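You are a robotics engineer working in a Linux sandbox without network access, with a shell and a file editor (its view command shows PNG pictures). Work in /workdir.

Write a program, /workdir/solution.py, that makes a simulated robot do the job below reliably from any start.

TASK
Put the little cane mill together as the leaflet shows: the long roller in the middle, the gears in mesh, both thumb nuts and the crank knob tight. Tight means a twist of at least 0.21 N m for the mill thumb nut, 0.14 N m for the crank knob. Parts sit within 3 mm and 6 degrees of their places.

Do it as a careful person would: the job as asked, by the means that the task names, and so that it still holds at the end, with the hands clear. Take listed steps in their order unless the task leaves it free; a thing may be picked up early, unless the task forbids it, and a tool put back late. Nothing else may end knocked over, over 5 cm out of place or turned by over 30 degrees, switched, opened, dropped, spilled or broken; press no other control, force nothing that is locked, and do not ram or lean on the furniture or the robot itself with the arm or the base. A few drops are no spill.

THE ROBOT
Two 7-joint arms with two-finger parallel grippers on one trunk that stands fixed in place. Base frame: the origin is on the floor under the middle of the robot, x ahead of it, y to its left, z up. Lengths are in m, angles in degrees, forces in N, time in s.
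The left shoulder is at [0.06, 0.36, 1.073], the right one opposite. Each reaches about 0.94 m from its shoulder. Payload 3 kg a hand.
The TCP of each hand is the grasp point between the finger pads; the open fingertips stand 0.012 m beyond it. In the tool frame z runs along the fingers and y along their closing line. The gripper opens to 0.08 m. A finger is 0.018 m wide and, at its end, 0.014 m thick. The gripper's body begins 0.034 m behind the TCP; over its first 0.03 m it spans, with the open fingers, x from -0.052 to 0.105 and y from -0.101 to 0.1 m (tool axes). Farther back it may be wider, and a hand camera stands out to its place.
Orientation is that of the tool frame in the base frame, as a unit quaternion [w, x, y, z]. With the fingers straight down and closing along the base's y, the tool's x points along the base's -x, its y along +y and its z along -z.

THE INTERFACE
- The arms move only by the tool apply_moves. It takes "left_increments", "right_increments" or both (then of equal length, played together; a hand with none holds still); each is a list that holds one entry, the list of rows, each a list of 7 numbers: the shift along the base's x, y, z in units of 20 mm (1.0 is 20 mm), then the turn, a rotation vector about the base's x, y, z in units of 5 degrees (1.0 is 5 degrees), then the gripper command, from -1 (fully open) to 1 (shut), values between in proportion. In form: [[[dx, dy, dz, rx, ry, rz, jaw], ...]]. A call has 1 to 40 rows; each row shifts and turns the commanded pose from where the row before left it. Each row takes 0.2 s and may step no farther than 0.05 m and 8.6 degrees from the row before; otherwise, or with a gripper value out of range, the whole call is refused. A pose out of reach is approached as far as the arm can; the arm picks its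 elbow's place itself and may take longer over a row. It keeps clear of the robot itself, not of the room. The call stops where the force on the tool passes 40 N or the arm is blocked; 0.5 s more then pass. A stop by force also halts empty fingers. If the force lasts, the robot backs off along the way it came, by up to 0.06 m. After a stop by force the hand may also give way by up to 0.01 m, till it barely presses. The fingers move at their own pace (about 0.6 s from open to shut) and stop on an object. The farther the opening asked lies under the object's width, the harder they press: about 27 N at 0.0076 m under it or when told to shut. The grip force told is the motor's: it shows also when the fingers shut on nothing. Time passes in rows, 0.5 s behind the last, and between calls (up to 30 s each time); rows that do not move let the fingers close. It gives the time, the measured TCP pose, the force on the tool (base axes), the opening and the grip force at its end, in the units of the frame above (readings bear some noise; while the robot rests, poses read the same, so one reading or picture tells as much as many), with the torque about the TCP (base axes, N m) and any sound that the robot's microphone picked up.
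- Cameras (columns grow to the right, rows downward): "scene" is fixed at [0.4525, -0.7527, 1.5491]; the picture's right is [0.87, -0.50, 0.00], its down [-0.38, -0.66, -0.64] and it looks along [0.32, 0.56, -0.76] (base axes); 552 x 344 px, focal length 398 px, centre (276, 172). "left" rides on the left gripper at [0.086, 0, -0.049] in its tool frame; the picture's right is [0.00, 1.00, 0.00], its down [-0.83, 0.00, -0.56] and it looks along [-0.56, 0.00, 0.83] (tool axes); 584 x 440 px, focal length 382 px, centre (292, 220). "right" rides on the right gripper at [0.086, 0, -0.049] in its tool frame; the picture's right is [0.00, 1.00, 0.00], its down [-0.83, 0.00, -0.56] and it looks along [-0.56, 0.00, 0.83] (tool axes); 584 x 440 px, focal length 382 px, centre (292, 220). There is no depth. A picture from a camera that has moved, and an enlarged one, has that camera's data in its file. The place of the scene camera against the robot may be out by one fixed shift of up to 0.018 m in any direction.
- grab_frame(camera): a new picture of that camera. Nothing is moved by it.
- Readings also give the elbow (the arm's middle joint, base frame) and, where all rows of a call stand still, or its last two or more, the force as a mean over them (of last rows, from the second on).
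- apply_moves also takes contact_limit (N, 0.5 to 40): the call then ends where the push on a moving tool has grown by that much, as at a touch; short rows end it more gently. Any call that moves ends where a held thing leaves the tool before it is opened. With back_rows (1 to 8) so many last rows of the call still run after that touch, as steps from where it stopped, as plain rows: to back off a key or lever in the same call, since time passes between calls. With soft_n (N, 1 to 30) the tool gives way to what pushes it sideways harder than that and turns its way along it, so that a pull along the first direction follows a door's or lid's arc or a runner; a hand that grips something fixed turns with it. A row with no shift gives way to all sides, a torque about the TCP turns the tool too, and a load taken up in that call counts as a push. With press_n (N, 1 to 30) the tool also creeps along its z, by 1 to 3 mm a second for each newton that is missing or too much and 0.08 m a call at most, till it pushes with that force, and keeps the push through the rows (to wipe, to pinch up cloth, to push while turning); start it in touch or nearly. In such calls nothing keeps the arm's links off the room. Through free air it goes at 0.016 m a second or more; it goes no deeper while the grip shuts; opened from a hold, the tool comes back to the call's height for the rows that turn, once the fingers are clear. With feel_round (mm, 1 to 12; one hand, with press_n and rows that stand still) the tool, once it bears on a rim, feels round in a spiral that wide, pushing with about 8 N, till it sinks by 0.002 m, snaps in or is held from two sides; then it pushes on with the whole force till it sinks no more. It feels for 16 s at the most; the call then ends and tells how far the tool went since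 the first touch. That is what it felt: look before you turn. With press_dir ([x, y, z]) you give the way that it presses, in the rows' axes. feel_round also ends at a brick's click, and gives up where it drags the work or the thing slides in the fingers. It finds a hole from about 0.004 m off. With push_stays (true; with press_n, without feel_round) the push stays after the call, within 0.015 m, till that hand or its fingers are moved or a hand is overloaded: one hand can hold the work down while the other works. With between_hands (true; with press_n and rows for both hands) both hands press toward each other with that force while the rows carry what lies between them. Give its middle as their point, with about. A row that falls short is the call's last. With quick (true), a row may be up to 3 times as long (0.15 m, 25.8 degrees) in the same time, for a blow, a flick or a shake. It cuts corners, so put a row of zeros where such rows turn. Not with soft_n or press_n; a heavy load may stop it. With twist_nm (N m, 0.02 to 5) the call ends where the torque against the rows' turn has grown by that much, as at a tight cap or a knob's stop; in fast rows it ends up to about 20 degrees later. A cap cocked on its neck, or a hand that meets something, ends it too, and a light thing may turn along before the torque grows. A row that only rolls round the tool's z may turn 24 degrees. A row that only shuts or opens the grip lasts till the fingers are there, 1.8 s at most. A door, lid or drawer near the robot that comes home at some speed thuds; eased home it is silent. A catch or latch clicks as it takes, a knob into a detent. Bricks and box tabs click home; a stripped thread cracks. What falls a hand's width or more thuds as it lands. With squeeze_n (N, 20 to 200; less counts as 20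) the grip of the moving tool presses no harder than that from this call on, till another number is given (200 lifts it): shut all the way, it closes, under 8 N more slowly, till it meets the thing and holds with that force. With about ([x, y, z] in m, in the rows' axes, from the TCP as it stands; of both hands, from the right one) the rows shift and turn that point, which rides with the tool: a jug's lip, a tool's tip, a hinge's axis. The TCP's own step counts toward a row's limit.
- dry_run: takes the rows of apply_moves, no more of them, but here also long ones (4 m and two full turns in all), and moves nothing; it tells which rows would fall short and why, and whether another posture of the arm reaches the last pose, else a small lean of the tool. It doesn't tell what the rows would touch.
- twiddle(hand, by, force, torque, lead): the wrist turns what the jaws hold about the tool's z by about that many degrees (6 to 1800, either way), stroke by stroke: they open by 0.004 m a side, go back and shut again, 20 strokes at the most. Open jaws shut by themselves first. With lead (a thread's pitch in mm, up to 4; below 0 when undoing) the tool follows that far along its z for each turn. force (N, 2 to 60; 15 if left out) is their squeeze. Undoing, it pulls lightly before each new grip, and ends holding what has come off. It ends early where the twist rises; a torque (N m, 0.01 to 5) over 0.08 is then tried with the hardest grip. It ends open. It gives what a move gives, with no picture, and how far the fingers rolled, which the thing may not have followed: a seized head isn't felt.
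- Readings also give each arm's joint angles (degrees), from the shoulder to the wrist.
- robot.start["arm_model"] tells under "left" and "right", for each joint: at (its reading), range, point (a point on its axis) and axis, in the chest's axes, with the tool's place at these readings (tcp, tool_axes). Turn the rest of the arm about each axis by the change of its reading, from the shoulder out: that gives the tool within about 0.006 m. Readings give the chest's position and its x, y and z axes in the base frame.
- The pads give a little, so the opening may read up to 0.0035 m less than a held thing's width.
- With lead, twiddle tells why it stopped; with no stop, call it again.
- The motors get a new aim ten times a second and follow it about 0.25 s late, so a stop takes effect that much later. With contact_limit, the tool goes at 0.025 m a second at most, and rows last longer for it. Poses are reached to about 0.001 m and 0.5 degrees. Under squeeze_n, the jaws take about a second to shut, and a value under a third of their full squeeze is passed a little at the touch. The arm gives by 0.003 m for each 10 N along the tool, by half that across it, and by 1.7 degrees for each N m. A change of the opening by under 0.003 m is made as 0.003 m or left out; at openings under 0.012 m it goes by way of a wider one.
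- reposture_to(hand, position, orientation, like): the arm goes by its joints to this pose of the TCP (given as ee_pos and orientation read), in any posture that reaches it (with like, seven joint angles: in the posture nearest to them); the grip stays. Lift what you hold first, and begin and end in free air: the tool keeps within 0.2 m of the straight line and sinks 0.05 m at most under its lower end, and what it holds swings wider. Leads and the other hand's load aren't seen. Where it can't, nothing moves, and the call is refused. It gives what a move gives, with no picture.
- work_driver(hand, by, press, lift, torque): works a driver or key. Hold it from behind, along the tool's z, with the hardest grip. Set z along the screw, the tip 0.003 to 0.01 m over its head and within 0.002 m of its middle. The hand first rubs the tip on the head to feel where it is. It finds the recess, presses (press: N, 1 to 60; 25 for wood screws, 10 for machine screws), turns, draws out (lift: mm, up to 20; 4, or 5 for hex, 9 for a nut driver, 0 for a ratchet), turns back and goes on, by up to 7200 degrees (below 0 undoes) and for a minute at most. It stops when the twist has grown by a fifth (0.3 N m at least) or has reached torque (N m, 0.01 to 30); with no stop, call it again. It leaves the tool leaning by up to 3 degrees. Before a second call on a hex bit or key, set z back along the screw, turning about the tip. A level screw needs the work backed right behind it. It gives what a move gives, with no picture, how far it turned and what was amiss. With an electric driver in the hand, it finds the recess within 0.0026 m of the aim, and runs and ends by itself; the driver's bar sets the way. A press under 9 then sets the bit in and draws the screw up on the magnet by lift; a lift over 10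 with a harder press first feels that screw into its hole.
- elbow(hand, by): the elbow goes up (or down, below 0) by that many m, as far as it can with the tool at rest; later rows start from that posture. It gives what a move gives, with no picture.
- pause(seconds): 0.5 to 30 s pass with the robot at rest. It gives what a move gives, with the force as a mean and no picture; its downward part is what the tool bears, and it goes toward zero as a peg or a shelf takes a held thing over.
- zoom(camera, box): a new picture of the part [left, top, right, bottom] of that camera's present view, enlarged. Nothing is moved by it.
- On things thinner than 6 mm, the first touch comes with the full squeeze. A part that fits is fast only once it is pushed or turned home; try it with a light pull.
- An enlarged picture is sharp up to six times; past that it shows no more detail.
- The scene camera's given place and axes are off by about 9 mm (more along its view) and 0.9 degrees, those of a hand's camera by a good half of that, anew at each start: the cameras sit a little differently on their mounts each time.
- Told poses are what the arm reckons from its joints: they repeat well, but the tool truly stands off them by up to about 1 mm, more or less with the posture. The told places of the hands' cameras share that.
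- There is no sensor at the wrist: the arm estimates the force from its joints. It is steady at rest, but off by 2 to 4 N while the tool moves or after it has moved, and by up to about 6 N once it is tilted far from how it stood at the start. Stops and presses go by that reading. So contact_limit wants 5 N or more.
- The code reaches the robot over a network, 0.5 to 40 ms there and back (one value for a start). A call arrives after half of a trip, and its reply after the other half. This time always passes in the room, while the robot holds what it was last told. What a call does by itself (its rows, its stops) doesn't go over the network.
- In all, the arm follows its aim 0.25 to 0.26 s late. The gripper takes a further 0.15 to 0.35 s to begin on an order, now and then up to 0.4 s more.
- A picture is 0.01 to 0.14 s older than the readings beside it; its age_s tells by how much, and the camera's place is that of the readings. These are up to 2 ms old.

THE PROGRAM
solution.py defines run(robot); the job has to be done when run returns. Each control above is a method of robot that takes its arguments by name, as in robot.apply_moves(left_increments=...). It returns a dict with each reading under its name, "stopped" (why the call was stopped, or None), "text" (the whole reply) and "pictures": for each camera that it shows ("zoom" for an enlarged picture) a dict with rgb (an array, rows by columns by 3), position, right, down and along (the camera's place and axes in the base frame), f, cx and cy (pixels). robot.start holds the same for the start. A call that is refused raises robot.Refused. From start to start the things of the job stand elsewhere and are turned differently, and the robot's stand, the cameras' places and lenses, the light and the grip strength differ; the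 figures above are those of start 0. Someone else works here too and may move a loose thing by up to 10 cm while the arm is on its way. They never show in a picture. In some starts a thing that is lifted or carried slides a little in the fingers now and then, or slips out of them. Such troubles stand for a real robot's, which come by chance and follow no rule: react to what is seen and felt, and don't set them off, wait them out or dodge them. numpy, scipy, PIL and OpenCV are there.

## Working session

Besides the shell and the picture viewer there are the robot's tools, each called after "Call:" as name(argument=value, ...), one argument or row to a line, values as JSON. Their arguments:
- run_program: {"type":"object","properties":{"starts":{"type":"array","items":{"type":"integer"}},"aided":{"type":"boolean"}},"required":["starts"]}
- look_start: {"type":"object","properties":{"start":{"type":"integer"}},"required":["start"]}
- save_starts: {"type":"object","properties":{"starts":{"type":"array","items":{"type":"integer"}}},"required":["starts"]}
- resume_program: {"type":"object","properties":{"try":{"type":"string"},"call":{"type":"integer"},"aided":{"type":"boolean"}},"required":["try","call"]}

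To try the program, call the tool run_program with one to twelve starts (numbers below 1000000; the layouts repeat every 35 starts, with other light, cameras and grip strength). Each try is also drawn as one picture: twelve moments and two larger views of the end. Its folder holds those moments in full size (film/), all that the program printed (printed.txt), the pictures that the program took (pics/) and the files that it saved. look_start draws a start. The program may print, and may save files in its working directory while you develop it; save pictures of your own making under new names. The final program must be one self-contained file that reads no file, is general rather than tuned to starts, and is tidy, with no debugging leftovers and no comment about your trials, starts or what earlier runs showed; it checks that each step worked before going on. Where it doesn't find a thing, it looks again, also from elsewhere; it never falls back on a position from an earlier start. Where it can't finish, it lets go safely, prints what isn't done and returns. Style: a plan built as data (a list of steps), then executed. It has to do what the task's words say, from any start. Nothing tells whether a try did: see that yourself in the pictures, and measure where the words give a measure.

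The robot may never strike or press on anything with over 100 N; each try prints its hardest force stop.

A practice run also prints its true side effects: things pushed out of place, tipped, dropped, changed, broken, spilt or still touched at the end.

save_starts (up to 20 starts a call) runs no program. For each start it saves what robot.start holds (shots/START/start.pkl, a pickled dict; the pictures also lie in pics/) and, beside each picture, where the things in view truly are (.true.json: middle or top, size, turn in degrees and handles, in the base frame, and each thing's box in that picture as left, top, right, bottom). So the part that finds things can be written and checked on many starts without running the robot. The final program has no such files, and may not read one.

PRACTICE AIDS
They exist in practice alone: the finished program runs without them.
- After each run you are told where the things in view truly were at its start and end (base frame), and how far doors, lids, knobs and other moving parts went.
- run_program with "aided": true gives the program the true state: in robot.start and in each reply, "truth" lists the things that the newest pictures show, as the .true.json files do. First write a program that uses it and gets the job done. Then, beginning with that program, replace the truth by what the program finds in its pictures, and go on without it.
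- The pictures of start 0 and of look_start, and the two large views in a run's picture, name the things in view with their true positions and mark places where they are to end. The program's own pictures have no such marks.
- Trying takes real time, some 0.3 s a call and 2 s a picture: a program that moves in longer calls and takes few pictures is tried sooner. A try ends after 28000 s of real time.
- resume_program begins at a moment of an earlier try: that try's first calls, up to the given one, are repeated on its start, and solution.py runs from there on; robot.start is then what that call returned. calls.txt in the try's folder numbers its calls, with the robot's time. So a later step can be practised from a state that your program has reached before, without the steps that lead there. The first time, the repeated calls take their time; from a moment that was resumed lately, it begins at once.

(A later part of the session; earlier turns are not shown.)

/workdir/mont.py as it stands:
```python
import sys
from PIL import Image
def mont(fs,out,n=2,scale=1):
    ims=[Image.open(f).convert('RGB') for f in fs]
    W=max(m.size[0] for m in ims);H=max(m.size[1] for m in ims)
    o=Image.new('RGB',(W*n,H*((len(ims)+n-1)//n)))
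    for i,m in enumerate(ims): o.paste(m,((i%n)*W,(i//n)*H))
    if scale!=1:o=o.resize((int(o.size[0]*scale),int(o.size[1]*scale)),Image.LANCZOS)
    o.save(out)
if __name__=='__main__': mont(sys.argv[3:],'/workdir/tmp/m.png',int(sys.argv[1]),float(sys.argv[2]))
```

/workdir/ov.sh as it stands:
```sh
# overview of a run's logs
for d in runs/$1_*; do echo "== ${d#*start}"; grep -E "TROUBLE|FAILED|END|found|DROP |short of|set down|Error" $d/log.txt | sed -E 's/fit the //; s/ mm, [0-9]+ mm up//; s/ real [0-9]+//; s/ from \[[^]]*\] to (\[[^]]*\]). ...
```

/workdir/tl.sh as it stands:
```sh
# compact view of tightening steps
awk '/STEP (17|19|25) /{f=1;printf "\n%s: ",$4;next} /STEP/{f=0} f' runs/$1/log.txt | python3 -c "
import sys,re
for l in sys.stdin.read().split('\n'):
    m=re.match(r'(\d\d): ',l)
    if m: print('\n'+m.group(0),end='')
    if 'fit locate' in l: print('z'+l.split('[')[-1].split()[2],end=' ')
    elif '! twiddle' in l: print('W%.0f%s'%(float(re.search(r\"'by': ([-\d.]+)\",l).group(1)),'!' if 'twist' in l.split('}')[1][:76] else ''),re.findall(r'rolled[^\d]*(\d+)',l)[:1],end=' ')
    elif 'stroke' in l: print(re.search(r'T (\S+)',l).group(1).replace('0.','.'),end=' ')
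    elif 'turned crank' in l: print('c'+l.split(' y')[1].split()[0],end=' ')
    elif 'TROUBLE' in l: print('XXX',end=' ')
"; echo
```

Call:
run_program(
  starts=[53,54,55,56,57,58,59,60,61,62,63,64],
)

```text
start 53: the program ran to its end; ended at 2451 s after 1329 calls; force stops 0; side effects: none; picture: runs/060_start53/film.png
truly, at the start (base frame, m): cane mill base middle [0.837, -0.03, 0.799], turned 98.0 degrees; mill bush middle [0.78, 0.335, 0.743], turned -90.0 degrees; mill bush middle [0.72, 0.335, 0.743], turned -90.0 degrees; short mill roller middle [0.86, 0.335, 0.797], turned -90.0 degrees; mill gear middle [0.65, 0.335, 0.741], turned -90.0 degrees; mill bush middle [0.77, 0.286, 0.743], turned -18.0 degrees; mill bush middle [0.707, 0.284, 0.743], turned 173.0 degrees; long mill roller middle [0.86, 0.165, 0.81], turned -90.0 degrees; mill gear middle [0.65, 0.25, 0.741], turned -90.0 degrees; mill bush middle [0.796, 0.16, 0.743], turned -10.0 degrees; mill bush middle [0.72, 0.165, 0.743], turned -90.0 degrees; short mill roller middle [0.86, 0.25, 0.797], turned -90.0 degrees; mill gear middle [0.65, 0.165, 0.741], turned -90.0 degrees; mill spacer middle [0.861, -0.361, 0.78], turned -85.0 degrees; mill spacer middle [0.866, -0.421, 0.78], turned -85.0 degrees; mill top plate middle [0.731, -0.326, 0.747], turned -85.0 degrees
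truly, at the end (base frame, m): cane mill base middle [0.684, -0.006, 0.799], turned 151.0 degrees; mill bush middle [0.645, 0.008, 0.849], turned -133.0 degrees; short mill roller middle [0.717, -0.035, 0.813], turned -93.0 degrees; mill gear middle [0.645, 0.008, 0.865], turned -89.0 degrees; mill bush middle [0.68, -0.013, 0.849], turned -42.0 degrees; long mill roller middle [0.68, -0.013, 0.827], turned 96.0 degrees; mill gear middle [0.717, -0.035, 0.865], turned -88.0 degrees; short mill roller middle [0.645, 0.008, 0.814], turned -93.0 degrees; mill gear middle [0.68, -0.013, 0.865], turned -171.0 degrees; mill spacer middle [0.768, -0.063, 0.794], turned -75.0 degrees; mill spacer middle [0.592, 0.036, 0.794], turned -52.0 degrees; mill top plate middle [0.681, -0.013, 0.845], turned -29.0 degrees; mill crank middle [0.673, 0.023, 0.904], turned 101.0 degrees; mill thumb nut middle [0.593, 0.036, 0.857], turned -102.0 degrees; mill thumb nut middle [0.767, -0.063, 0.857], turned -97.0 degrees; crank knob middle [0.68, -0.013, 0.895], turned 68.0 degrees

start 54: the program ran to its end; ended at 2027 s after 1150 calls; force stops 0; side effects: none; picture: runs/060_start54/film.png
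truly, at the start (base frame, m): cane mill base middle [0.824, -0.087, 0.799], turned 72.0 degrees; mill bush middle [0.78, 0.285, 0.743], turned -90.0 degrees; mill bush middle [0.72, 0.285, 0.743], turned -90.0 degrees; short mill roller middle [0.86, 0.285, 0.797], turned -90.0 degrees; mill gear middle [0.65, 0.285, 0.741], turned -90.0 degrees; mill bush middle [0.771, 0.181, 0.743], turned 95.0 degrees; mill bush middle [0.72, 0.2, 0.743], turned -90.0 degrees; long mill roller middle [0.86, 0.115, 0.81], turned -90.0 degrees; mill gear middle [0.65, 0.2, 0.741], turned -90.0 degrees; mill bush middle [0.78, 0.115, 0.743], turned -90.0 degrees; mill bush middle [0.72, 0.115, 0.743], turned -90.0 degrees; short mill roller middle [0.86, 0.2, 0.797], turned -90.0 degrees; mill gear middle [0.65, 0.115, 0.741], turned -90.0 degrees; mill spacer middle [0.864, -0.433, 0.78], turned -92.0 degrees; mill spacer middle [0.862, -0.493, 0.78], turned -92.0 degrees; mill top plate middle [0.739, -0.383, 0.747], turned -92.0 degrees
truly, at the end (base frame, m): cane mill base middle [0.68, -0.085, 0.799], turned 31.0 degrees; short mill roller middle [0.64, -0.098, 0.813], turned 142.0 degrees; mill gear middle [0.712, -0.056, 0.865], turned -130.0 degrees; long mill roller middle [0.675, -0.076, 0.827], turned -69.0 degrees; mill gear middle [0.675, -0.076, 0.865], turned 20.0 degrees; mill bush middle [0.712, -0.056, 0.849], turned -46.0 degrees; short mill roller middle [0.712, -0.056, 0.813], turned 135.0 degrees; mill gear middle [0.64, -0.098, 0.865], turned -123.0 degrees; mill spacer middle [0.59, -0.13, 0.794], turned -71.0 degrees; mill spacer middle [0.761, -0.026, 0.794], turned -14.0 degrees; mill top plate middle [0.676, -0.077, 0.845], turned 31.0 degrees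; mill crank middle [0.659, -0.043, 0.904], turned 116.0 degrees; mill thumb nut middle [0.761, -0.025, 0.857], turned -96.0 degrees; mill thumb nut middle [0.59, -0.13, 0.857], turned -108.0 degrees; crank knob middle [0.675, -0.076, 0.895], turned -156.0 degrees; mill gear tray middle [0.755, -0.383, 0.743], turned -93.0 degrees

start 55: the program ran to its end; ended at 2127 s after 1224 calls; force stops 0; side effects: none; picture: runs/060_start55/film.png
truly, at the start (base frame, m): cane mill base middle [0.776, -0.028, 0.799], turned -163.0 degrees; mill bush middle [0.78, 0.341, 0.743], turned -93.0 degrees; mill bush middle [0.72, 0.344, 0.743], turned -93.0 degrees; short mill roller middle [0.859, 0.336, 0.797], turned -93.0 degrees; mill gear middle [0.65, 0.348, 0.741], turned -93.0 degrees; mill bush middle [0.783, 0.265, 0.743], turned 51.0 degrees; mill bush middle [0.72, 0.302, 0.743], turned 164.0 degrees; long mill roller middle [0.849, 0.166, 0.81], turned -93.0 degrees; mill gear middle [0.645, 0.264, 0.741], turned -93.0 degrees; mill bush middle [0.786, 0.188, 0.743], turned -156.0 degrees; mill bush middle [0.71, 0.175, 0.743], turned -93.0 degrees; short mill roller middle [0.854, 0.251, 0.797], turned -93.0 degrees; mill gear middle [0.64, 0.179, 0.741], turned -93.0 degrees; mill spacer middle [0.851, -0.395, 0.78], turned -95.0 degrees; mill spacer middle [0.846, -0.454, 0.78], turned -95.0 degrees; mill top plate middle [0.728, -0.339, 0.747], turned -95.0 degrees
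truly, at the end (base frame, m): cane mill base middle [0.671, -0.047, 0.799], turned 177.0 degrees; mill bush middle [0.628, -0.052, 0.849], turned -72.0 degrees; short mill roller middle [0.712, -0.059, 0.813], turned 123.0 degrees; mill gear middle [0.629, -0.052, 0.865], turned 98.0 degrees; mill bush middle [0.671, -0.055, 0.849], turned 99.0 degrees; long mill roller middle [0.671, -0.055, 0.827], turned -66.0 degrees; mill gear middle [0.671, -0.055, 0.865], turned 26.0 degrees; short mill roller middle [0.629, -0.052, 0.813], turned 93.0 degrees; mill gear middle [0.712, -0.059, 0.865], turned 128.0 degrees; mill spacer middle [0.57, -0.05, 0.794], turned -50.0 degrees; mill top plate middle [0.67, -0.055, 0.845], turned -4.0 degrees; mill crank middle [0.653, -0.022, 0.904], turned 119.0 degrees; mill thumb nut middle [0.571, -0.049, 0.857], turned -112.0 degrees; crank knob middle [0.671, -0.054, 0.895], turned -153.0 degrees; mill gear tray middle [0.743, -0.34, 0.743], turned -95.0 degrees

start 56: the program ran to its end; ended at 2467 s after 1294 calls; force stops 0; side effects: none; picture: runs/060_start56/film.png
truly, at the start (base frame, m): cane mill base middle [0.806, 0.077, 0.799], turned -165.0 degrees; mill bush middle [0.768, 0.444, 0.743], turned -87.0 degrees; mill bush middle [0.708, 0.441, 0.743], turned -87.0 degrees; short mill roller middle [0.848, 0.448, 0.797], turned -87.0 degrees; mill gear middle [0.638, 0.438, 0.741], turned -87.0 degrees; mill bush middle [0.787, 0.39, 0.743], turned 113.0 degrees; mill bush middle [0.706, 0.381, 0.743], turned 172.0 degrees; long mill roller middle [0.855, 0.278, 0.81], turned -87.0 degrees; mill gear middle [0.642, 0.353, 0.741], turned -87.0 degrees; mill bush middle [0.776,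 0.274, 0.743], turned -87.0 degrees; mill bush middle [0.716, 0.271, 0.743], turned -87.0 degrees; short mill roller middle [0.852, 0.363, 0.797], turned -87.0 degrees; mill gear middle [0.646, 0.268, 0.741], turned -87.0 degrees; mill spacer middle [0.849, -0.286, 0.78], turned -95.0 degrees; mill spacer middle [0.844, -0.346, 0.78], turned -95.0 degrees; mill top plate middle [0.727, -0.23, 0.747], turned -95.0 degrees
truly, at the end (base frame, m): cane mill base middle [0.678, 0.065, 0.799], turned 141.0 degrees; mill bush middle [0.64, 0.086, 0.849], turned -113.0 degrees; mill bush middle [0.671, 0.058, 0.849], turned -152.0 degrees; short mill roller middle [0.64, 0.086, 0.813], turned 170.0 degrees; mill gear middle [0.704, 0.032, 0.865], turned 180.0 degrees; long mill roller middle [0.671, 0.059, 0.827], turned -156.0 degrees; mill gear middle [0.671, 0.059, 0.865], turned -66.0 degrees; short mill roller middle [0.704, 0.032, 0.813], turned 175.0 degrees; mill gear middle [0.64, 0.087, 0.865], turned 175.0 degrees; mill spacer middle [0.594, 0.122, 0.794], turned -73.0 degrees; mill spacer middle [0.75, -0.004, 0.794], turned -110.0 degrees; mill top plate middle [0.672, 0.058, 0.845], turned -39.0 degrees; mill crank middle [0.654, 0.091, 0.904], turned 119.0 degrees; mill thumb nut middle [0.595, 0.122, 0.857], turned -106.0 degrees; mill thumb nut middle [0.75, -0.004, 0.857], turned -125.0 degrees; crank knob middle [0.671, 0.059, 0.895], turned 176.0 degrees

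start 57: the program ran to its end; ended at 2382 s after 1314 calls; force stops 0; side effects: none; picture: runs/060_start57/film.png
truly, at the start (base frame, m): cane mill base middle [0.783, -0.137, 0.799], turned -89.0 degrees; mill bush middle [0.773, 0.233, 0.743], turned -87.0 degrees; mill bush middle [0.713, 0.23, 0.743], turned -87.0 degrees; short mill roller middle [0.853, 0.237, 0.797], turned -87.0 degrees; mill gear middle [0.643, 0.226, 0.741], turned -87.0 degrees; mill bush middle [0.763, 0.152, 0.743], turned 1.0 degrees; mill bush middle [0.717, 0.145, 0.743], turned -87.0 degrees; long mill roller middle [0.862, 0.067, 0.81], turned -87.0 degrees; mill gear middle [0.647, 0.141, 0.741], turned -87.0 degrees; mill bush middle [0.801, 0.064, 0.743], turned 50.0 degrees; mill bush middle [0.722, 0.06, 0.743], turned -87.0 degrees; short mill roller middle [0.857, 0.152, 0.797], turned -87.0 degrees; mill gear middle [0.652, 0.056, 0.741], turned -87.0 degrees; mill spacer middle [0.87, -0.459, 0.78], turned -87.0 degrees; mill spacer middle [0.873, -0.519, 0.78], turned -87.0 degrees; mill top plate middle [0.741, -0.421, 0.747], turned -87.0 degrees
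truly, at the end (base frame, m): cane mill base middle [0.655, -0.128, 0.799], turned -131.0 degrees; short mill roller middle [0.633, -0.165, 0.813], turned 138.0 degrees; mill gear middle [0.633, -0.165, 0.865], turned -127.0 degrees; long mill roller middle [0.662, -0.133, 0.827], turned -66.0 degrees; mill gear middle [0.662, -0.133, 0.865], turned -66.0 degrees; mill bush middle [0.662, -0.133, 0.849], turned -35.0 degrees; mill bush middle [0.69, -0.103, 0.849], turned -83.0 degrees; short mill roller middle [0.69, -0.103, 0.814], turned 136.0 degrees; mill gear middle [0.69, -0.103, 0.865], turned -129.0 degrees; mill spacer middle [0.595, -0.209, 0.794], turned -68.0 degrees; mill spacer middle [0.727, -0.058, 0.794], turned -57.0 degrees; mill top plate middle [0.662, -0.134, 0.845], turned 49.0 degrees; mill crank middle [0.644, -0.101, 0.904], turned 119.0 degrees; mill thumb nut middle [0.596, -0.209, 0.857], turned -99.0 degrees; mill thumb nut middle [0.728, -0.058, 0.857], turned -118.0 degrees; crank knob middle [0.662, -0.132, 0.895], turned 177.0 degrees

start 58: the program ran to its end; ended at 2299 s after 1293 calls; force stops 0; side effects: none; picture: runs/060_start58/film.png
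truly, at the start (base frame, m): cane mill base middle [0.755, -0.15, 0.799], turned -166.0 degrees; mill bush middle [0.775, 0.239, 0.743], turned -90.0 degrees; mill bush middle [0.715, 0.239, 0.743], turned -90.0 degrees; short mill roller middle [0.855, 0.239, 0.797], turned -90.0 degrees; mill gear middle [0.645, 0.239, 0.741], turned -90.0 degrees; mill bush middle [0.763, 0.198, 0.743], turned 167.0 degrees; mill bush middle [0.71, 0.115, 0.743], turned -180.0 degrees; long mill roller middle [0.855, 0.069, 0.81], turned -90.0 degrees; mill gear middle [0.645, 0.154, 0.741], turned -90.0 degrees; mill bush middle [0.775, 0.069, 0.743], turned -90.0 degrees; mill bush middle [0.715, 0.069, 0.743], turned -90.0 degrees; short mill roller middle [0.855, 0.154, 0.797], turned -90.0 degrees; mill gear middle [0.645, 0.069, 0.741], turned -90.0 degrees; mill spacer middle [0.872, -0.465, 0.78], turned -90.0 degrees; mill spacer middle [0.872, -0.525, 0.78], turned -90.0 degrees; mill top plate middle [0.746, -0.419, 0.747], turned -90.0 degrees
truly, at the end (base frame, m): cane mill base middle [0.665, -0.11, 0.799], turned -133.0 degrees; mill bush middle [0.701, -0.086, 0.849], turned -175.0 degrees; short mill roller middle [0.641, -0.146, 0.813], turned 162.0 degrees; mill gear middle [0.671, -0.115, 0.865], turned 28.0 degrees; long mill roller middle [0.671, -0.116, 0.827], turned -64.0 degrees; mill gear middle [0.701, -0.087, 0.865], turned -107.0 degrees; short mill roller middle [0.701, -0.086, 0.813], turned 158.0 degrees; mill gear middle [0.641, -0.146, 0.865], turned -103.0 degrees; mill spacer middle [0.602, -0.189, 0.794], turned -61.0 degrees; mill top plate middle [0.671, -0.116, 0.845], turned 46.0 degrees; mill crank middle [0.652, -0.084,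 0.904], turned 122.0 degrees; mill thumb nut middle [0.74, -0.043, 0.857], turned -95.0 degrees; crank knob middle [0.671, -0.115, 0.895], turned 179.0 degrees; mill gear tray middle [0.761, -0.419, 0.743], turned -90.0 degrees

start 59: the program ran to its end; ended at 2149 s after 1233 calls; force stops 0; side effects: none; picture: runs/060_start59/film.png
truly, at the start (base frame, m): cane mill base middle [0.75, -0.086, 0.799], turned -90.0 degrees; mill bush middle [0.769, 0.286, 0.743], turned -87.0 degrees; mill bush middle [0.709, 0.283, 0.743], turned -87.0 degrees; short mill roller middle [0.849, 0.289, 0.797], turned -87.0 degrees; mill gear middle [0.639, 0.279, 0.741], turned -87.0 degrees; mill bush middle [0.774, 0.227, 0.743], turned -71.0 degrees; mill bush middle [0.719, 0.156, 0.743], turned 2.0 degrees; long mill roller middle [0.857, 0.12, 0.81], turned -87.0 degrees; mill gear middle [0.643, 0.194, 0.741], turned -87.0 degrees; mill bush middle [0.774, 0.126, 0.743], turned 37.0 degrees; mill bush middle [0.717, 0.113, 0.743], turned -87.0 degrees; short mill roller middle [0.853, 0.204, 0.797], turned -87.0 degrees; mill gear middle [0.647, 0.109, 0.741], turned -87.0 degrees; mill spacer middle [0.867, -0.415, 0.78], turned -90.0 degrees; mill spacer middle [0.867, -0.475, 0.78], turned -90.0 degrees; mill top plate middle [0.74, -0.37, 0.747], turned -90.0 degrees
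truly, at the end (base frame, m): cane mill base middle [0.677, -0.087, 0.799], turned -129.0 degrees; short mill roller middle [0.657, -0.124, 0.813], turned 47.0 degrees; mill gear middle [0.684, -0.092, 0.865], turned 122.0 degrees; long mill roller middle [0.684, -0.092, 0.827], turned 32.0 degrees; mill gear middle [0.657, -0.124, 0.865], turned 142.0 degrees; mill bush middle [0.711, -0.059, 0.849], turned -103.0 degrees; short mill roller middle [0.711, -0.059, 0.813], turned 73.0 degrees; mill gear middle [0.711, -0.059, 0.865], turned 169.0 degrees; mill spacer middle [0.621, -0.171, 0.794], turned -64.0 degrees; mill top plate middle [0.684, -0.092, 0.845], turned -129.0 degrees; mill crank middle [0.662, -0.062, 0.904], turned 127.0 degrees; mill thumb nut middle [0.746, -0.014, 0.857], turned -85.0 degrees; mill thumb nut middle [0.622, -0.171, 0.857], turned -100.0 degrees; crank knob middle [0.684, -0.091, 0.895], turned -86.0 degrees; mill gear tray middle [0.755, -0.37, 0.743], turned -90.0 degrees

start 60: the program ran to its end; ended at 2224 s after 1238 calls; force stops 0; side effects: none; picture: runs/060_start60/film.png
truly, at the start (base frame, m): cane mill base middle [0.809, -0.134, 0.799], turned -159.0 degrees; mill bush middle [0.772, 0.226, 0.743], turned -92.0 degrees; mill bush middle [0.712, 0.228, 0.743], turned -92.0 degrees; short mill roller middle [0.852, 0.223, 0.797], turned -92.0 degrees; mill gear middle [0.642, 0.231, 0.741], turned -92.0 degrees; mill bush middle [0.799, 0.141, 0.743], turned -178.0 degrees; mill bush middle [0.733, 0.131, 0.743], turned 65.0 degrees; long mill roller middle [0.846, 0.053, 0.81], turned -92.0 degrees; mill gear middle [0.639, 0.146, 0.741], turned -92.0 degrees; mill bush middle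 [0.788, 0.075, 0.743], turned -102.0 degrees; mill bush middle [0.706, 0.058, 0.743], turned -92.0 degrees; short mill roller middle [0.849, 0.138, 0.797], turned -92.0 degrees; mill gear middle [0.636, 0.061, 0.741], turned -92.0 degrees; mill spacer middle [0.872, -0.47, 0.78], turned -87.0 degrees; mill spacer middle [0.875, -0.53, 0.78], turned -87.0 degrees; mill top plate middle [0.743, -0.432, 0.747], turned -87.0 degrees
truly, at the end (base frame, m): cane mill base middle [0.659, -0.123, 0.799], turned -130.0 degrees; mill bush middle [0.693, -0.097, 0.849], turned -109.0 degrees; short mill roller middle [0.637, -0.16, 0.813], turned 139.0 degrees; mill gear middle [0.664, -0.128, 0.865], turned 28.0 degrees; long mill roller middle [0.665, -0.128, 0.827], turned -63.0 degrees; mill gear middle [0.637, -0.16, 0.865], turned -126.0 degrees; short mill roller middle [0.693, -0.097, 0.814], turned 164.0 degrees; mill gear middle [0.693, -0.097, 0.865], turned -101.0 degrees; mill spacer middle [0.6, -0.205, 0.794], turned -56.0 degrees; mill spacer middle [0.729, -0.051, 0.794], turned -57.0 degrees; mill top plate middle [0.665, -0.128, 0.845], turned 50.0 degrees; mill crank middle [0.645, -0.097, 0.904], turned 122.0 degrees; mill thumb nut middle [0.601, -0.205, 0.857], turned -95.0 degrees; mill thumb nut middle [0.729, -0.052, 0.857], turned -98.0 degrees; crank knob middle [0.664, -0.128, 0.895], turned -151.0 degrees; mill gear tray middle [0.758, -0.431, 0.743], turned -87.0 degrees

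start 61: the program ran to its end; ended at 2323 s after 1271 calls; force stops 0; side effects: none; picture: runs/060_start61/film.png
truly, at the start (base frame, m): cane mill base middle [0.831, 0.07, 0.799], turned -82.0 degrees; mill bush middle [0.78, 0.447, 0.743], turned -90.0 degrees; mill bush middle [0.72, 0.447, 0.743], turned -90.0 degrees; short mill roller middle [0.86, 0.446, 0.797], turned -90.0 degrees; mill gear middle [0.65, 0.448, 0.741], turned -90.0 degrees; mill bush middle [0.779, 0.362, 0.743], turned -90.0 degrees; mill bush middle [0.719, 0.362, 0.743], turned -90.0 degrees; long mill roller middle [0.858, 0.276, 0.81], turned -90.0 degrees; mill gear middle [0.649, 0.363, 0.741], turned -90.0 degrees; mill bush middle [0.789, 0.269, 0.743], turned 110.0 degrees; mill bush middle [0.718, 0.277, 0.743], turned -90.0 degrees; short mill roller middle [0.859, 0.361, 0.797], turned -90.0 degrees; mill gear middle [0.648, 0.278, 0.741], turned -90.0 degrees; mill spacer middle [0.87, -0.271, 0.78], turned -82.0 degrees; mill spacer middle [0.878, -0.33, 0.78], turned -82.0 degrees; mill top plate middle [0.738, -0.243, 0.747], turned -82.0 degrees
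truly, at the end (base frame, m): cane mill base middle [0.697, 0.04, 0.799], turned -54.0 degrees; mill bush middle [0.68, 0.08, 0.849], turned -97.0 degrees; short mill roller middle [0.68, 0.08, 0.813], turned 118.0 degrees; mill gear middle [0.727, 0.011, 0.865], turned 132.0 degrees; long mill roller middle [0.703, 0.045, 0.827], turned 43.0 degrees; mill gear middle [0.703, 0.045, 0.865], turned -47.0 degrees; mill bush middle [0.703, 0.045, 0.849], turned 50.0 degrees; short mill roller middle [0.727, 0.011, 0.813], turned 127.0 degrees; mill gear middle [0.68, 0.08, 0.865], turned 123.0 degrees; mill spacer middle [0.762, -0.036, 0.794], turned -41.0 degrees; mill spacer middle [0.645, 0.126, 0.794], turned -72.0 degrees; mill top plate middle [0.704, 0.045, 0.845], turned 126.0 degrees; mill crank middle [0.675, 0.069, 0.904], turned 138.0 degrees; mill thumb nut middle [0.762, -0.036, 0.857], turned -110.0 degrees; mill thumb nut middle [0.645, 0.126, 0.857], turned -95.0 degrees; crank knob middle [0.702, 0.045, 0.895], turned -134.0 degrees

start 62: the program ran to its end; ended at 2298 s after 1252 calls; force stops 0; side effects: none; picture: runs/060_start62/film.png
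truly, at the start (base frame, m): cane mill base middle [0.735, -0.084, 0.799], turned 152.0 degrees; mill bush middle [0.814, 0.287, 0.743], turned -101.0 degrees; mill bush middle [0.755, 0.298, 0.743], turned -101.0 degrees; short mill roller middle [0.893, 0.272, 0.797], turned -101.0 degrees; mill gear middle [0.687, 0.312, 0.741], turned -101.0 degrees; mill bush middle [0.798, 0.204, 0.743], turned -101.0 degrees; mill bush middle [0.744, 0.195, 0.743], turned 70.0 degrees; long mill roller middle [0.861, 0.105, 0.81], turned -101.0 degrees; mill gear middle [0.671, 0.228, 0.741], turned -101.0 degrees; mill bush middle [0.782, 0.12, 0.743], turned -101.0 degrees; mill bush middle [0.723, 0.131, 0.743], turned -101.0 degrees; short mill roller middle [0.877, 0.189, 0.797], turned -101.0 degrees; mill gear middle [0.655, 0.145, 0.741], turned -101.0 degrees; mill spacer middle [0.853, -0.435, 0.78], turned -93.0 degrees; mill spacer middle [0.849, -0.495, 0.78], turned -93.0 degrees; mill top plate middle [0.728, -0.383, 0.747], turned -93.0 degrees
truly, at the end (base frame, m): cane mill base middle [0.675, -0.034, 0.799], turned 134.0 degrees; mill bush middle [0.639, -0.009, 0.849], turned -118.0 degrees; short mill roller middle [0.64, -0.008, 0.813], turned 157.0 degrees; mill gear middle [0.697, -0.071, 0.865], turned 165.0 degrees; mill bush middle [0.668, -0.04, 0.849], turned -164.0 degrees; long mill roller middle [0.667, -0.04, 0.827], turned -157.0 degrees; mill gear middle [0.667, -0.04, 0.865], turned -66.0 degrees; short mill roller middle [0.697, -0.071, 0.813], turned 160.0 degrees; mill gear middle [0.64, -0.008, 0.865], turned -108.0 degrees; mill spacer middle [0.737, -0.112, 0.794], turned -104.0 degrees; mill spacer middle [0.6, 0.032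, 0.794], turned -64.0 degrees; mill top plate middle [0.668, -0.04, 0.845], turned -46.0 degrees; mill crank middle [0.65, -0.007, 0.904], turned 118.0 degrees; mill thumb nut middle [0.6, 0.032, 0.857], turned -97.0 degrees; mill thumb nut middle [0.737, -0.113, 0.857], turned -112.0 degrees; crank knob middle [0.667, -0.039, 0.895], turned -154.0 degrees

start 63: the program ran to its end; ended at 2249 s after 1168 calls; force stops 0; side effects: none; picture: runs/060_start63/film.png
truly, at the start (base frame, m): cane mill base middle [0.749, -0.03, 0.799], turned -88.0 degrees; mill bush middle [0.78, 0.335, 0.743], turned -90.0 degrees; mill bush middle [0.72, 0.335, 0.743], turned -90.0 degrees; short mill roller middle [0.86, 0.335, 0.797], turned -90.0 degrees; mill gear middle [0.65, 0.335, 0.741], turned -90.0 degrees; mill bush middle [0.806, 0.266, 0.743], turned -50.0 degrees; mill bush middle [0.721, 0.228, 0.743], turned 103.0 degrees; long mill roller middle [0.86, 0.165, 0.81], turned -90.0 degrees; mill gear middle [0.65, 0.25, 0.741], turned -90.0 degrees; mill bush middle [0.78, 0.165, 0.743], turned -90.0 degrees; mill bush middle [0.72, 0.165, 0.743], turned -90.0 degrees; short mill roller middle [0.86, 0.25, 0.797], turned -90.0 degrees; mill gear middle [0.65, 0.165, 0.741], turned -90.0 degrees; mill spacer middle [0.858, -0.356, 0.78], turned -84.0 degrees; mill spacer middle [0.865, -0.415, 0.78], turned -84.0 degrees; mill top plate middle [0.727, -0.325, 0.747], turned -84.0 degrees
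truly, at the end (base frame, m): cane mill base middle [0.669, -0.044, 0.799], turned -129.0 degrees; mill bush middle [0.703, -0.018, 0.849], turned -51.0 degrees; short mill roller middle [0.649, -0.082, 0.813], turned 177.0 degrees; mill gear middle [0.649, -0.082, 0.865], turned 92.0 degrees; mill bush middle [0.676, -0.05, 0.849], turned -43.0 degrees; long mill roller middle [0.676, -0.05, 0.827], turned -66.0 degrees; mill gear middle [0.703, -0.018, 0.865], turned 87.0 degrees; short mill roller middle [0.702, -0.018, 0.813], turned 172.0 degrees; mill gear middle [0.676, -0.05, 0.865], turned 25.0 degrees; mill spacer middle [0.613, -0.128, 0.794], turned -68.0 degrees; mill spacer middle [0.738, 0.029, 0.794], turned -52.0 degrees; mill top plate middle [0.676, -0.05, 0.845], turned 51.0 degrees; mill crank middle [0.659, -0.017, 0.904], turned 118.0 degrees; mill thumb nut middle [0.738, 0.029, 0.857], turned -110.0 degrees; mill thumb nut middle [0.613, -0.127, 0.857], turned -95.0 degrees; crank knob middle [0.676, -0.05, 0.895], turned 177.0 degrees

start 64: the program ran to its end; ended at 2054 s after 1124 calls; force stops 0; side effects: none; picture: runs/060_start64/film.png
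truly, at the start (base frame, m): cane mill base middle [0.741, -0.091, 0.799], turned -156.0 degrees; mill bush middle [0.77, 0.282, 0.743], turned -90.0 degrees; mill bush middle [0.71, 0.282, 0.743], turned -90.0 degrees; short mill roller middle [0.85, 0.281, 0.797], turned -90.0 degrees; mill gear middle [0.64, 0.283, 0.741], turned -90.0 degrees; mill bush middle [0.769, 0.197, 0.743], turned -90.0 degrees; mill bush middle [0.712, 0.159, 0.743], turned -35.0 degrees; long mill roller middle [0.849, 0.111, 0.81], turned -90.0 degrees; mill gear middle [0.639, 0.198, 0.741], turned -90.0 degrees; mill bush middle [0.769, 0.112, 0.743], turned -90.0 degrees; mill bush middle [0.709, 0.112, 0.743], turned -90.0 degrees; short mill roller middle [0.849, 0.196, 0.797], turned -90.0 degrees; mill gear middle [0.639, 0.113, 0.741], turned -90.0 degrees; mill spacer middle [0.858, -0.412, 0.78], turned -88.0 degrees; mill spacer middle [0.86, -0.472, 0.78], turned -88.0 degrees; mill top plate middle [0.729, -0.372, 0.747], turned -88.0 degrees
truly, at the end (base frame, m): cane mill base middle [0.674, -0.059, 0.799], turned 175.0 degrees; short mill roller middle [0.716, -0.072, 0.813], turned 128.0 degrees; mill gear middle [0.674, -0.067, 0.865], turned 24.0 degrees; mill bush middle [0.674, -0.068, 0.849], turned -58.0 degrees; long mill roller middle [0.674, -0.068, 0.827], turned -64.0 degrees; mill gear middle [0.716, -0.072, 0.865], turned 127.0 degrees; mill bush middle [0.632, -0.063, 0.849], turned -17.0 degrees; short mill roller middle [0.632, -0.063, 0.813], turned 120.0 degrees; mill gear middle [0.632, -0.062, 0.865], turned 124.0 degrees; mill spacer middle [0.773, -0.077, 0.794], turned -57.0 degrees; mill spacer middle [0.574, -0.058, 0.794], turned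 -56.0 degrees; mill top plate middle [0.674, -0.067, 0.845], turned -5.0 degrees; mill crank middle [0.654, -0.036, 0.904], turned 121.0 degrees; mill thumb nut middle [0.574, -0.059, 0.857], turned -102.0 degrees; mill thumb nut middle [0.773, -0.077, 0.857], turned -85.0 degrees; crank knob middle [0.673, -0.067, 0.895], turned -121.0 degrees
```

```bash
cd /workdir && sh ov.sh 060 && for s in 53 54 55 58 59 61; do echo -n "-- $s F=$(grep -m1 -o 'F [0-9]*' runs/060_start$s/log.txt)"; sh tl.sh 060_start$s | sed -E "s/W[0-9]+!? \['[0-9]+'\] //g" | cut -c1-230; done; for d in runs/060_*; do echo -n "${d#*start}:$(grep -o ' F [0-9]*' $d/log.txt | sort -k2 -n | tail -1) "; done
```

```text
== 53
1000  TROUBLE gear at +42: the gear slipped;1022  found gear [656 307 732 y0 l0];1077  TROUBLE crank at +0: the crank does not sit well in the fingers;1080  set down right [639 -366 734 y79 l3];1099  found crank [638 -368 734 y90 l5];1118  TROUBLE crank at +0: the crank does not sit well in the fingers;1121  set down right [697 -540 730 y-19 l3];1144  found crank [697 -540 730 y-30 l5];1321  END;
== 54
200  TROUBLE bush at +42: the fingers did not close on the bush;227  found bush [799 89 734 y1 l0];398  TROUBLE spacer at +100: the spacer is not seen in its seat;432  found spacer [762 -26 747 y-0 l0];1143  END;
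== 55
451  TROUBLE bush at +0: the bush is no longer where it was;471  found bush [715 246 733 y25 l0];1217  END;
== 56
220  TROUBLE bush at +0: the bush is no longer where it was;246  found bush [785 356 735 y4 l0];739  TROUBLE thumb nut at +100: the thumb nut slipped;757  found thumb nut [649 -137 733 y1 l0];972  TROUBLE gear at -42: the gear slipped;993  found gear [646 268 735 y3 l0];1286  END;
== 57
320  TROUBLE short roller at +42: the short roller slipped;353  found short roller [858 152 736 y2 l0];772  TROUBLE thumb nut at +100: the thumb nut slipped;791  found thumb nut [655 -431 733 y0 l0];1009  TROUBLE gear at +0: the gear is no longer where it was;1031  found gear [725 103 733 y5 l0];1306  END;
== 58
1031  TROUBLE gear at +42: the gear slipped;1053  found gear [643 152 733 y-0 l0];1285  END;
== 59
166  found crank [818 -359 735 y-102 l6];1226  END;
== 60
1037  TROUBLE crank knob at +0: the crank knob is no longer where it was;1057  found crank knob [730 -540 733 y3 l0];1231  END;
== 61
191  TROUBLE bush at +0: the bush is no longer where it was;216  found bush [757 369 734 y1 l0];1038  set down right [653 -219 733 y-90 l0];1055  found crank [653 -219 734 y-90 l5];1263  END;
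== 62
158  TROUBLE bush at +0: the bush is no longer where it was;183  found bush [738 128 733 y-5 l0];227  TROUBLE bush at +42: the bush slipped;254  found bush [738 126 733 y-3 l0];1244  END;
== 63
1161  END;
== 64
242  TROUBLE short roller at +42: the short roller slipped;276  found short roller [849 196 735 y-0 l0];823  TROUBLE gear at +0: the gear slipped;845  found gear [640 282 733 y-0 l0];1116  END;
-- 53 F=F 21
17: z857.6 z854.9 z853.0 z850.2 z850.1 .11 .20 .16 .19 .27 .20 .14 .06 .03 .11 .28 .21 .15 .09 .02 -.03 .21 .22 .14 .10 .06 -.03 .23 .24 
19: z857.5 z854.9 z852.8 z851.1 z849.8 .12 .08 .01 .15 .23 .21 .14 .15 .09 .02 -.01 .24 .17 .16 .06 .04 .00 .20 .26 .19 .07 .10 .03 .10 .22 .21 .06 .10 -.02 -.01 
25: z893.9 z891.2 z889.6 z888.0 c106.3 z887.4 .06 .29 .31 .21 .19 .09 .04 .22 .32 .18 .15 .10 
-- 54 F=F 32
17: z857.3 z855.6 z852.1 z850.8 z849.6 .23 .19 .36 .33 .46 .43 .32 .15 .08 .02 .21 .33 
19: z857.2 z854.4 z850.9 z850.0 .11 .07 .12 .23 .33 .31 .40 .41 .29 .23 .09 .06 .31 .42 .31 .19 .20 .07 
25: z893.7 z891.0 z889.7 z887.2 c10.9 z887.2 .08 .02 c122.1 z887.1 .15 .39 .45 .51 .39 .37 .12 .27 .48 .40 .39 .35 
-- 55 F=F 26
17: z857.3 z854.5 z851.8 z849.6 .19 .26 .32 .22 .24 .12 -.01 -.01 .28 .23 .16 .18 .11 .02 .17 .33 .23 .16 .10 -.03 .15 .30 .24 .18 
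19: z857.1 z855.2 z853.0 z850.7 z849.6 .05 .16 .21 .16 .36 .21 .18 .16 .02 .00 .29 .29 .29 .22 .15 .10 .16 .31 .20 .20 .15 .07 -.09 .36 
25: z893.0 z891.0 z888.8 z886.7 c-36.7 z887.3 .08 -.05 c123.9 z886.9 .21 .26 .37 .34 .25 .17 .08 .27 .35 .32 .21 .15 
-- 58 F=F 23
17: z856.3 z854.4 z851.6 z850.3 -.02 .00 -.04 -.01 .01 -.02 z849.8 z848.9 .12 .15 .20 .14 .03 .19 .25 .22 .19 .14 .02 .00 .28 .25 .18 .19 .11 .03 .27 .16 .26 .17 .14 .15 
19: z856.4 z854.7 z852.2 z850.7 z849.2 z848.9 .12 .34 .20 .22 .09 .14 .00 .17 .22 .19 .19 .17 .03 .17 .33 .24 .18 .10 .09 .02 .29 .30 .24 .09 
25: z892.4 z890.8 z888.7 z886.1 c14.5 z886.0 .14 .18 c126.3 z886.1 .13 .34 .33 .25 .26 .13 .17 .20 .39 .34 .23 .05 
-- 59 F=F 24
17: z857.1 z854.0 z852.3 z849.5 z849.5 .24 .23 .29 .17 .10 .11 .01 .21 .30 .22 .33 .12 .08 .10 .29 .12 .20 .11 .08 .03 .33 .29 .15 .15 
19: z856.9 z854.4 z851.1 z850.0 .05 .09 .04 .07 .20 .20 .25 .25 .17 .06 .04 .04 .26 .24 .18 .09 -.02 -.01 .32 .24 .19 .15 -.05 .01 
25: z893.2 z890.6 z888.1 z886.5 c-88.5 z887.2 .14 .12 c131.6 z886.8 .14 .31 .36 .31 .37 .17 .12 .33 .35 .23 .40 .11 
-- 61 F=F 29
17: z857.8 z855.9 z854.1 z851.9 z850.8 .01 .01 -.01 .00 -.03 .01 z850.6 z850.1 .11 .22 .19 .33 .31 .40 .37 .25 .23 .09 .01 .37 .37 .22 .18 .15 .01 .41 
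19: z857.7 z856.1 z853.1 z850.3 z850.3 .13 .13 .30 .26 .21 .01 .17 .42 .35 .27 .11 .14 .21 .46 .25 .24 .20 .20 
25: z894.0 z891.6 z889.4 z887.5 z887.3 c22.2 z887.4 .07 .06 c143.8 z887.5 .18 .35 .48 .24 .43 .43 .13 .38 .44 .42 .37 .40 
53: F 22 54: F 33 55: F 27 56: F 40 57: F 25 58: F 24 59: F 25 60: F 26 61: F 30 62: F 32 63: F 32 64: F 45 
```

```bash
cd /workdir && awk '/STEP 23/{f=1} /STEP 24/{f=0} f' runs/060_start53/log.txt | grep -v ranked | cut -c1-170 | head -50; ls runs/060_start53/o10[6-7]*
```

```text
1054 1797.7 STEP 23 fit the crank at +0 mm, 142 mm up real 1325
1060 1808.9    fit refit base 0.68 d [0.5 0.4 0.6] [-0.1 -0.3 -0.4] [679.0 -12.6 729.9 y150.6 l0.3]
1061 1808.9    turned long roller 0.95 [680.8 -12.2 751.6 y-120.2 l0.0] was [680.8 -13.5 751.9 y-121.9 l0.0]
1066 1817.2    fit <genexpr> crank 0.82 d [ 1.5  1.  -2.4] [-0.   0.  -0.2] [790.2 -222.5 731.6 y-85.6 l0.0]
1066 1817.2    fit settle_freely crank 0.88 d [-0.   0.1 -0.4] [-1.6 -0.2 -0.1] [789.9 -221.2 732.7 y-85.4 l1.6]
1066 1817.2    fit settle_freely crank 0.88 d [-0. -0.  0.] [ 0.  0. -0.] [789.9 -221.2 732.7 y-85.4 l1.6]
1071 1823.2    grip w 23.7 F 22 [790.6 -222.6 747.1 y-75 t0] J 26 64 -23 71 27 50 73
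1077 1832.6    fit gauge crank 0.43 d [ 0.4 -1.5 -0.9] [ 0.2  0.3 -1.1] [682.3 -12.6 909.6 y58.7 l0.4]
1077 1832.6    fit gauge crank 0.59 d [2.1 0.7 2.5] [-0.2 11.1 -0.7] [680.0 -13.0 913.4 y58.9 l11.0]
1077 1832.6    in hand [ 0.2 -0.3  0.5] w 22.9
1077 1832.6 TROUBLE fit the crank at +0 mm, 142 mm up: the crank does not sit well in the fingers
1080 1836.7    set down right from [680.6 -11.8 986.4 y70 t0] to [639.5 -366.5 734.4 y79.9 l3.1] [639.2 -367.2 749.9 y90 t3] 0.0
1086 1855.1    lower short -1.5 dxy [-0.4 -0.2] dF [-1.4 -1.2  0.2] [638.8 -367.4 748.4 y90 t3]
1099 1889.0    found crank [638.5 -368.5 734.8 y90.3 l5.5] real 1389
1104 1897.5    fit refit base 0.70 d [-0.7  1.3 -0.2] [-0.1 -0.3  0.1] [679.3 -13.1 730.0 y150.6 l0.3]
1105 1897.5    turned long roller 0.90 [681.0 -12.9 751.5 y-120.5 l0.0] was [681.2 -12.8 752.0 y-120.2 l0.0]
1110 1904.0    fit <genexpr> crank 0.74 d [-0.6 -0.2  0.5] [-0.   0.  -0.3] [638.7 -369.0 735.4 y90.0 l5.5]
1110 1904.0    fit settle_freely crank 0.84 d [-0.2  0.5  1.4] [-1.4  0.7 -0.6] [638.8 -369.0 735.1 y89.8 l6.9]
1110 1904.0    fit settle_freely crank 0.84 d [ 0. -0. -0.] [-0.  0. -0.] [638.8 -369.0 735.1 y89.8 l6.9]
1114 1909.3    grip w 23.3 F 22 [638.7 -366.9 750.3 y80 t7] J 10 38 -9 118 -4 25 -74
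1118 1915.1    fit gauge crank 0.41 d [-0.9  1.2  2.6] [ 0.  -0.5 -0.8] [679.4 -12.8 913.6 y58.8 l0.3]
1118 1915.1    fit gauge crank 0.58 d [-1.3  0.2  2.5] [ 0.1 12.2 -0.5] [677.8 -16.3 914.0 y59.3 l12.4]
1118 1915.1    in hand [ 0.3 -0.2  0.4] w 22.9
1118 1915.1 TROUBLE fit the crank at +0 mm, 142 mm up: the crank does not sit well in the fingers
1121 1919.4    set down right from [680.7 -12.1 987.4 y49 t0] to [697.6 -540.5 730.4 y-19.8 l3.2] [697.2 -540.0 745.7 y-30 t3] 0.0
1127 1939.1    lower short 1.5 dxy [0.6 0.2] dF [0.4 0.3 0.2] [697.8 -539.8 747.2 y-30 t3]
1144 1978.1    found crank [697.1 -540.2 730.7 y-30.2 l5.6] real 1450
1149 1990.0    fit refit base 0.72 d [-1.   0.9  0.2] [-0.4 -0.2 -0.2] [680.5 -12.3 730.1 y150.4 l0.4]
1150 1990.0    turned long roller 0.97 [680.6 -13.0 751.5 y-120.1 l0.0] was [681.4 -12.8 752.1 y-120.7 l0.0]
1153 1997.6    fit <genexpr> crank 0.79 d [ 1.8 -0.1 -1.8] [0.  0.  0.1] [698.5 -541.1 728.7 y-30.2 l5.6]
1153 1997.6    fit settle_freely crank 0.85 d [ 0.1  0.2 -0.2] [-1.1 -0.7  0.4] [697.7 -540.6 729.5 y-29.9 l6.8]
1153 1997.6    fit settle_freely crank 0.85 d [0. 0. 0.] [-0. -0.  0.] [697.7 -540.6 729.5 y-29.9 l6.9]
1158 2003.7    grip w 23.7 F 22 [699.5 -541.3 743.5 y-20 t5] J 0 53 -19 91 23 46 -9
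1164 2013.8    fit gauge crank 0.85 d [-2.4  0.4  2.6] [0.2 1.  0.6] [682.7 -14.5 913.8 y150.1 l1.0]
1164 2013.8    fit gauge crank 0.86 d [-2.3  0.4  2.6] [0.2 1.  0.6] [682.7 -14.5 913.8 y150.1 l1.0]
1164 2013.8    in hand [ 1.9  0.  -2.8] w 23.7
1168 2021.0    lower short 0.1 dxy [ 0.3 -0.1] dF [0.2 1.3 4.9] [679.1 -12.4 884.5 y160 t2]
1171 2023.7    fit check crank 0.80 d [0.8 0.4 0.4] [-0.2  4.1 -0.9] [680.7 -13.4 872.6 y149.2 l4.1]
runs/060_start53/o1060_133.jpg
runs/060_start53/o1061_134.jpg
runs/060_start53/o1066_135.jpg
runs/060_start53/o1066_136.jpg
runs/060_start53/o1066_137.jpg
runs/060_start53/o1077_138.jpg
runs/060_start53/o1077_139.jpg
```

```bash
cd /workdir && for r in 059_start43 060_start54; do awk '/STEP 11/{f=1} /STEP 12/{f=0} f' runs/$r/log.txt | grep -E "check|settle_freely|TROUBLE|lower" | cut -c1-150; done; awk '/STEP 6/{f=1} /STEP 7/{f=0} f' runs/060_start54/log.txt | head -8 | cut -c1-150; grep -h "fit check" runs/059_*/log.txt runs/060_*/log.txt | awk '{k=$5; s=$6; if (s !~ /^[0-9]/) {k=k $6; s=$7}; n[k]++; t[k]+=s; if(!(k in m)||s<m[k])m[k]=s} END{for(k in n)print k,n[k],t[k]/n[k],m[k]}'
```

```text
 349  454.9 TROUBLE fit the spacer at +100 mm, 18 mm up: the spacer slipped out of the fingers
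 362  475.4    fit settle_freely long roller 0.90 d [-2.2 -1.1  3. ] [ 0.3 -0.2 -0.3] [684.1 -91.3 750.3 y-53.3 l0.3]
 362  475.4    fit settle_freely long roller 0.91 d [ 0. -0. -0.] [ 0. -0. -0.] [684.1 -91.3 750.3 y-53.3 l0.3]
 366  478.1    fit settle_freely short roller 0.95 d [-2.1 -0.9  3.9] [ 0.3 -0.4 -0.5] [718.3 -66.5 749.7 y-38.0 l0.3]
 366  478.1    fit settle_freely short roller 0.95 d [-0. -0.  0.] [-0. -0.  0.] [718.4 -66.5 749.7 y-38.0 l0.3]
 370  481.1    fit settle_freely short roller 0.92 d [-1.5  0.4  2.5] [0.2 0.  0.1] [648.5 -116.9 750.0 y-38.8 l0.2]
 370  481.1    fit settle_freely short roller 0.92 d [-0.  0.  0.] [-0. -0.  0.] [648.6 -116.9 750.0 y-38.8 l0.2]
 410  547.7    lower short 3.7 dxy [-0.3 -1.9] dF [-4.5 -5.1  4.6] [762.9 -33.4 842.6 y67 t20]
 413  550.8    fit check spacer 0.94 d [-3.1 -0.3  3.5] [0.1 0.1 0. ] [762.0 -34.2 747.5 y66.4 l0.2]
 413  550.8 TROUBLE fit the spacer at +100 mm, 18 mm up: the spacer is not seen in its seat
 427  572.1    fit settle_freely long roller 0.90 d [-2.2 -1.2  2.9] [ 0.3 -0.2 -0.3] [684.0 -91.2 750.2 y-53.2 l0.3]
 427  572.1    fit settle_freely long roller 0.91 d [-0. -0. -0.] [0. 0. 0.] [684.0 -91.2 750.2 y-53.2 l0.3]
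 431  575.0    fit settle_freely short roller 0.96 d [-1.6 -1.3  3.8] [ 0.3 -0.2 -0.2] [718.6 -66.8 749.7 y-38.2 l0.3]
 431  575.0    fit settle_freely short roller 0.96 d [-0. -0.  0.] [-0.  0.  0.] [718.6 -66.8 749.7 y-38.2 l0.3]
 435  578.1    fit settle_freely short roller 0.95 d [-1.3  0.1  2.2] [0.3 0.  0.1] [648.7 -117.1 750.2 y-38.8 l0.3]
 435  578.1    fit settle_freely short roller 0.95 d [ 0.  0. -0.] [0. 0. 0.] [648.7 -117.1 750.3 y-38.8 l0.3]
 395  521.2    lower short 3.8 dxy [-0.6 -2. ] dF [-0.8 -3.1  1.5] [762.1 -24.4 842.5 y62 t20]
 398  524.2    fit check spacer 0.97 d [-3.1 -0.5  3.5] [-0.   0.1 -0. ] [761.5 -25.9 747.8 y61.9 l0.1]
 398  524.2 TROUBLE fit the spacer at +100 mm, 18 mm up: the spacer is not seen in its seat
 411  544.7    fit settle_freely long roller 0.94 d [-2.3  0.5  1.3] [ 0.3 -0.2 -0.4] [676.9 -76.4 751.2 y-57.3 l0.3]
 411  544.7    fit settle_freely long roller 0.93 d [-0. -0. -0.] [-0.  0.  0.] [676.9 -76.4 751.2 y-57.3 l0.3]
 415  547.6    fit settle_freely short roller 0.94 d [-1.6  0.8  1.6] [ 0.3 -0.1 -0.2] [712.3 -54.8 750.9 y-42.5 l0.3]
 415  547.6    fit settle_freely short roller 0.94 d [-0.  0.  0.] [-0. -0.  0.] [712.3 -54.8 750.9 y-42.5 l0.3]
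 419  550.8    fit settle_freely short roller 0.93 d [-0.7  0.8  0.9] [ 0.3 -0.  -0.2] [640.7 -100.3 751.5 y-42.9 l0.3]
 419  550.8    fit settle_freely short roller 0.92 d [0. 0. 0.] [-0.  0.  0.] [640.7 -100.3 751.5 y-42.9 l0.3]
 184  235.2 STEP 6 fit the bush at +42 mm, 20 mm up real 297
 189  241.8    fit refit base 0.76 d [ 0.2 -0.2 -0.5] [0.2 0.4 0.1] [676.3 -77.2 730.0 y31.9 l0.4]
 190  241.8    fit sight_closely base 0.94 d [ 0.3 -0.2  0.1] [-0.  0.  0.] [676.8 -77.4 729.8 y31.9 l0.0]
 195  247.7    fit <genexpr> bush 0.95 d [ 0.4 -0.2 -0.3] [-0. -0.  0.] [780.1 115.5 734.2 y-13.3 l0.0]
 200  252.6    grip w 0.0 F 33 [780.1 115.9 759.8 y-13 t20] J 13 57 6 86 -20 18 19
 200  252.6 TROUBLE fit the bush at +42 mm, 20 mm up: the fingers did not close on the bush
 214  277.7    fit settle_freely bush 0.95 d [-1.3  0.8 -1.3] [-0.2  0.2  0. ] [675.3 -76.9 750.7 y16.9 l0.2]
 214  277.7    fit settle_freely bush 0.94 d [-0.  0. -0.] [-0.   0.   0.1] [675.3 -76.9 750.8 y16.8 l0.2]
shortroller 48 0.912917 0.84
crankknob 24 0.890833 0.84
spacer 48 0.943125 0.89
gear 72 0.98625 0.95
bush 144 0.985486 0.93
topplate 24 0.91 0.83
crank 24 0.783333 0.46
thumbnut 48 0.986875 0.97
longroller 24 0.850833 0.79
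```

```bash
cd /workdir && python3 mont.py 2 1 runs/060_start53/o1077_139.jpg $(ls runs/060_start53/o1118_*|tail -1) $(ls runs/060_start53/o1164_*|tail -1) $(ls runs/060_start53/o1110_*|tail -1); grep -h -B1 -A1 "fit gauge crank 0" runs/059_*/log.txt runs/060_*/log.txt | grep -E "gauge crank|grip" | awk '/grip/{printf "\n%s %s %s | ",$5,$7,$12} /gauge/{printf "%s %s  ",$6,$NF}' ; echo; grep -h "fit check crank 0" runs/059_*/log.txt runs/060_*/log.txt | awk '{printf "%s %s; ",$6,$NF}'
```

```text
23.0 22 t6] | 0.93 l1.4]  0.93 l1.4]  
23.4 22 t6] | 0.88 l1.2]  0.88 l1.2]  
23.4 35 t0] | 0.86 l1.3]  0.87 l1.4]  
23.2 45 t9] | 0.84 l1.5]  0.83 l1.5]  
23.2 34 t6] | 0.51 l1.8]  0.84 l14.0]  
23.2 30 t14] | 0.92 l1.0]  0.92 l1.0]  
23.0 46 t0] | 0.92 l1.4]  0.92 l1.4]  
22.8 46 t0] | 0.96 l1.4]  0.97 l1.4]  
23.2 32 t0] | 0.72 l1.8]  0.72 l1.8]  
23.3 27 t0] | 0.88 l1.4]  0.88 l1.4]  
23.2 30 t2] | 0.86 l0.2]  0.87 l0.2]  
23.3 39 t0] | 0.94 l1.3]  0.94 l1.3]  
23.7 22 t0] | 0.43 l0.4]  0.59 l11.0]  
23.3 22 t7] | 0.41 l0.3]  0.58 l12.4]  
23.7 22 t5] | 0.85 l1.0]  0.86 l1.0]  
23.0 33 t0] | 0.95 l1.1]  0.95 l1.1]  
23.5 27 t0] | 0.89 l1.3]  0.89 l1.3]  
23.2 40 t0] | 0.83 l1.0]  0.86 l0.9]  
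23.4 25 t2] | 0.92 l0.8]  0.93 l0.8]  
23.5 24 t0] | 0.88 l1.5]  0.89 l1.5]  
23.5 25 t6] | 0.84 l0.5]  0.84 l0.5]  
23.4 26 t0] | 0.79 l1.8]  0.90 l1.8]  
23.2 30 t7] | 0.89 l0.3]  0.89 l0.3]  
23.2 32 t0] | 0.87 l1.7]  0.87 l1.7]  
23.4 32 t0] | 0.89 l1.7]  0.76 l1.8]  
23.1 45 t2] | 0.91 l1.1]  0.92 l1.1]  
0.79 l2.7]; 0.74 l3.6]; 0.46 l1.5]; 0.76 l4.2]; 0.78 l3.0]; 0.66 l3.3]; 0.90 l4.1]; 0.81 l2.8]; 0.91 l3.9]; 0.88 l3.9]; 0.91 l3.9]; 0.87 l3.9]; 0.80 l4.1]; 0.88 l4.6]; 0.82 l3.7]; 0.75 l4.1]; 0.80 l4.1]; 0.75 l3.7]; 0.71 l4.3]; 0.70 l3.4]; 0.85 l4.1]; 0.88 l4.1]; 0.59 l2.1]; 0.80 l4.0]; 
```

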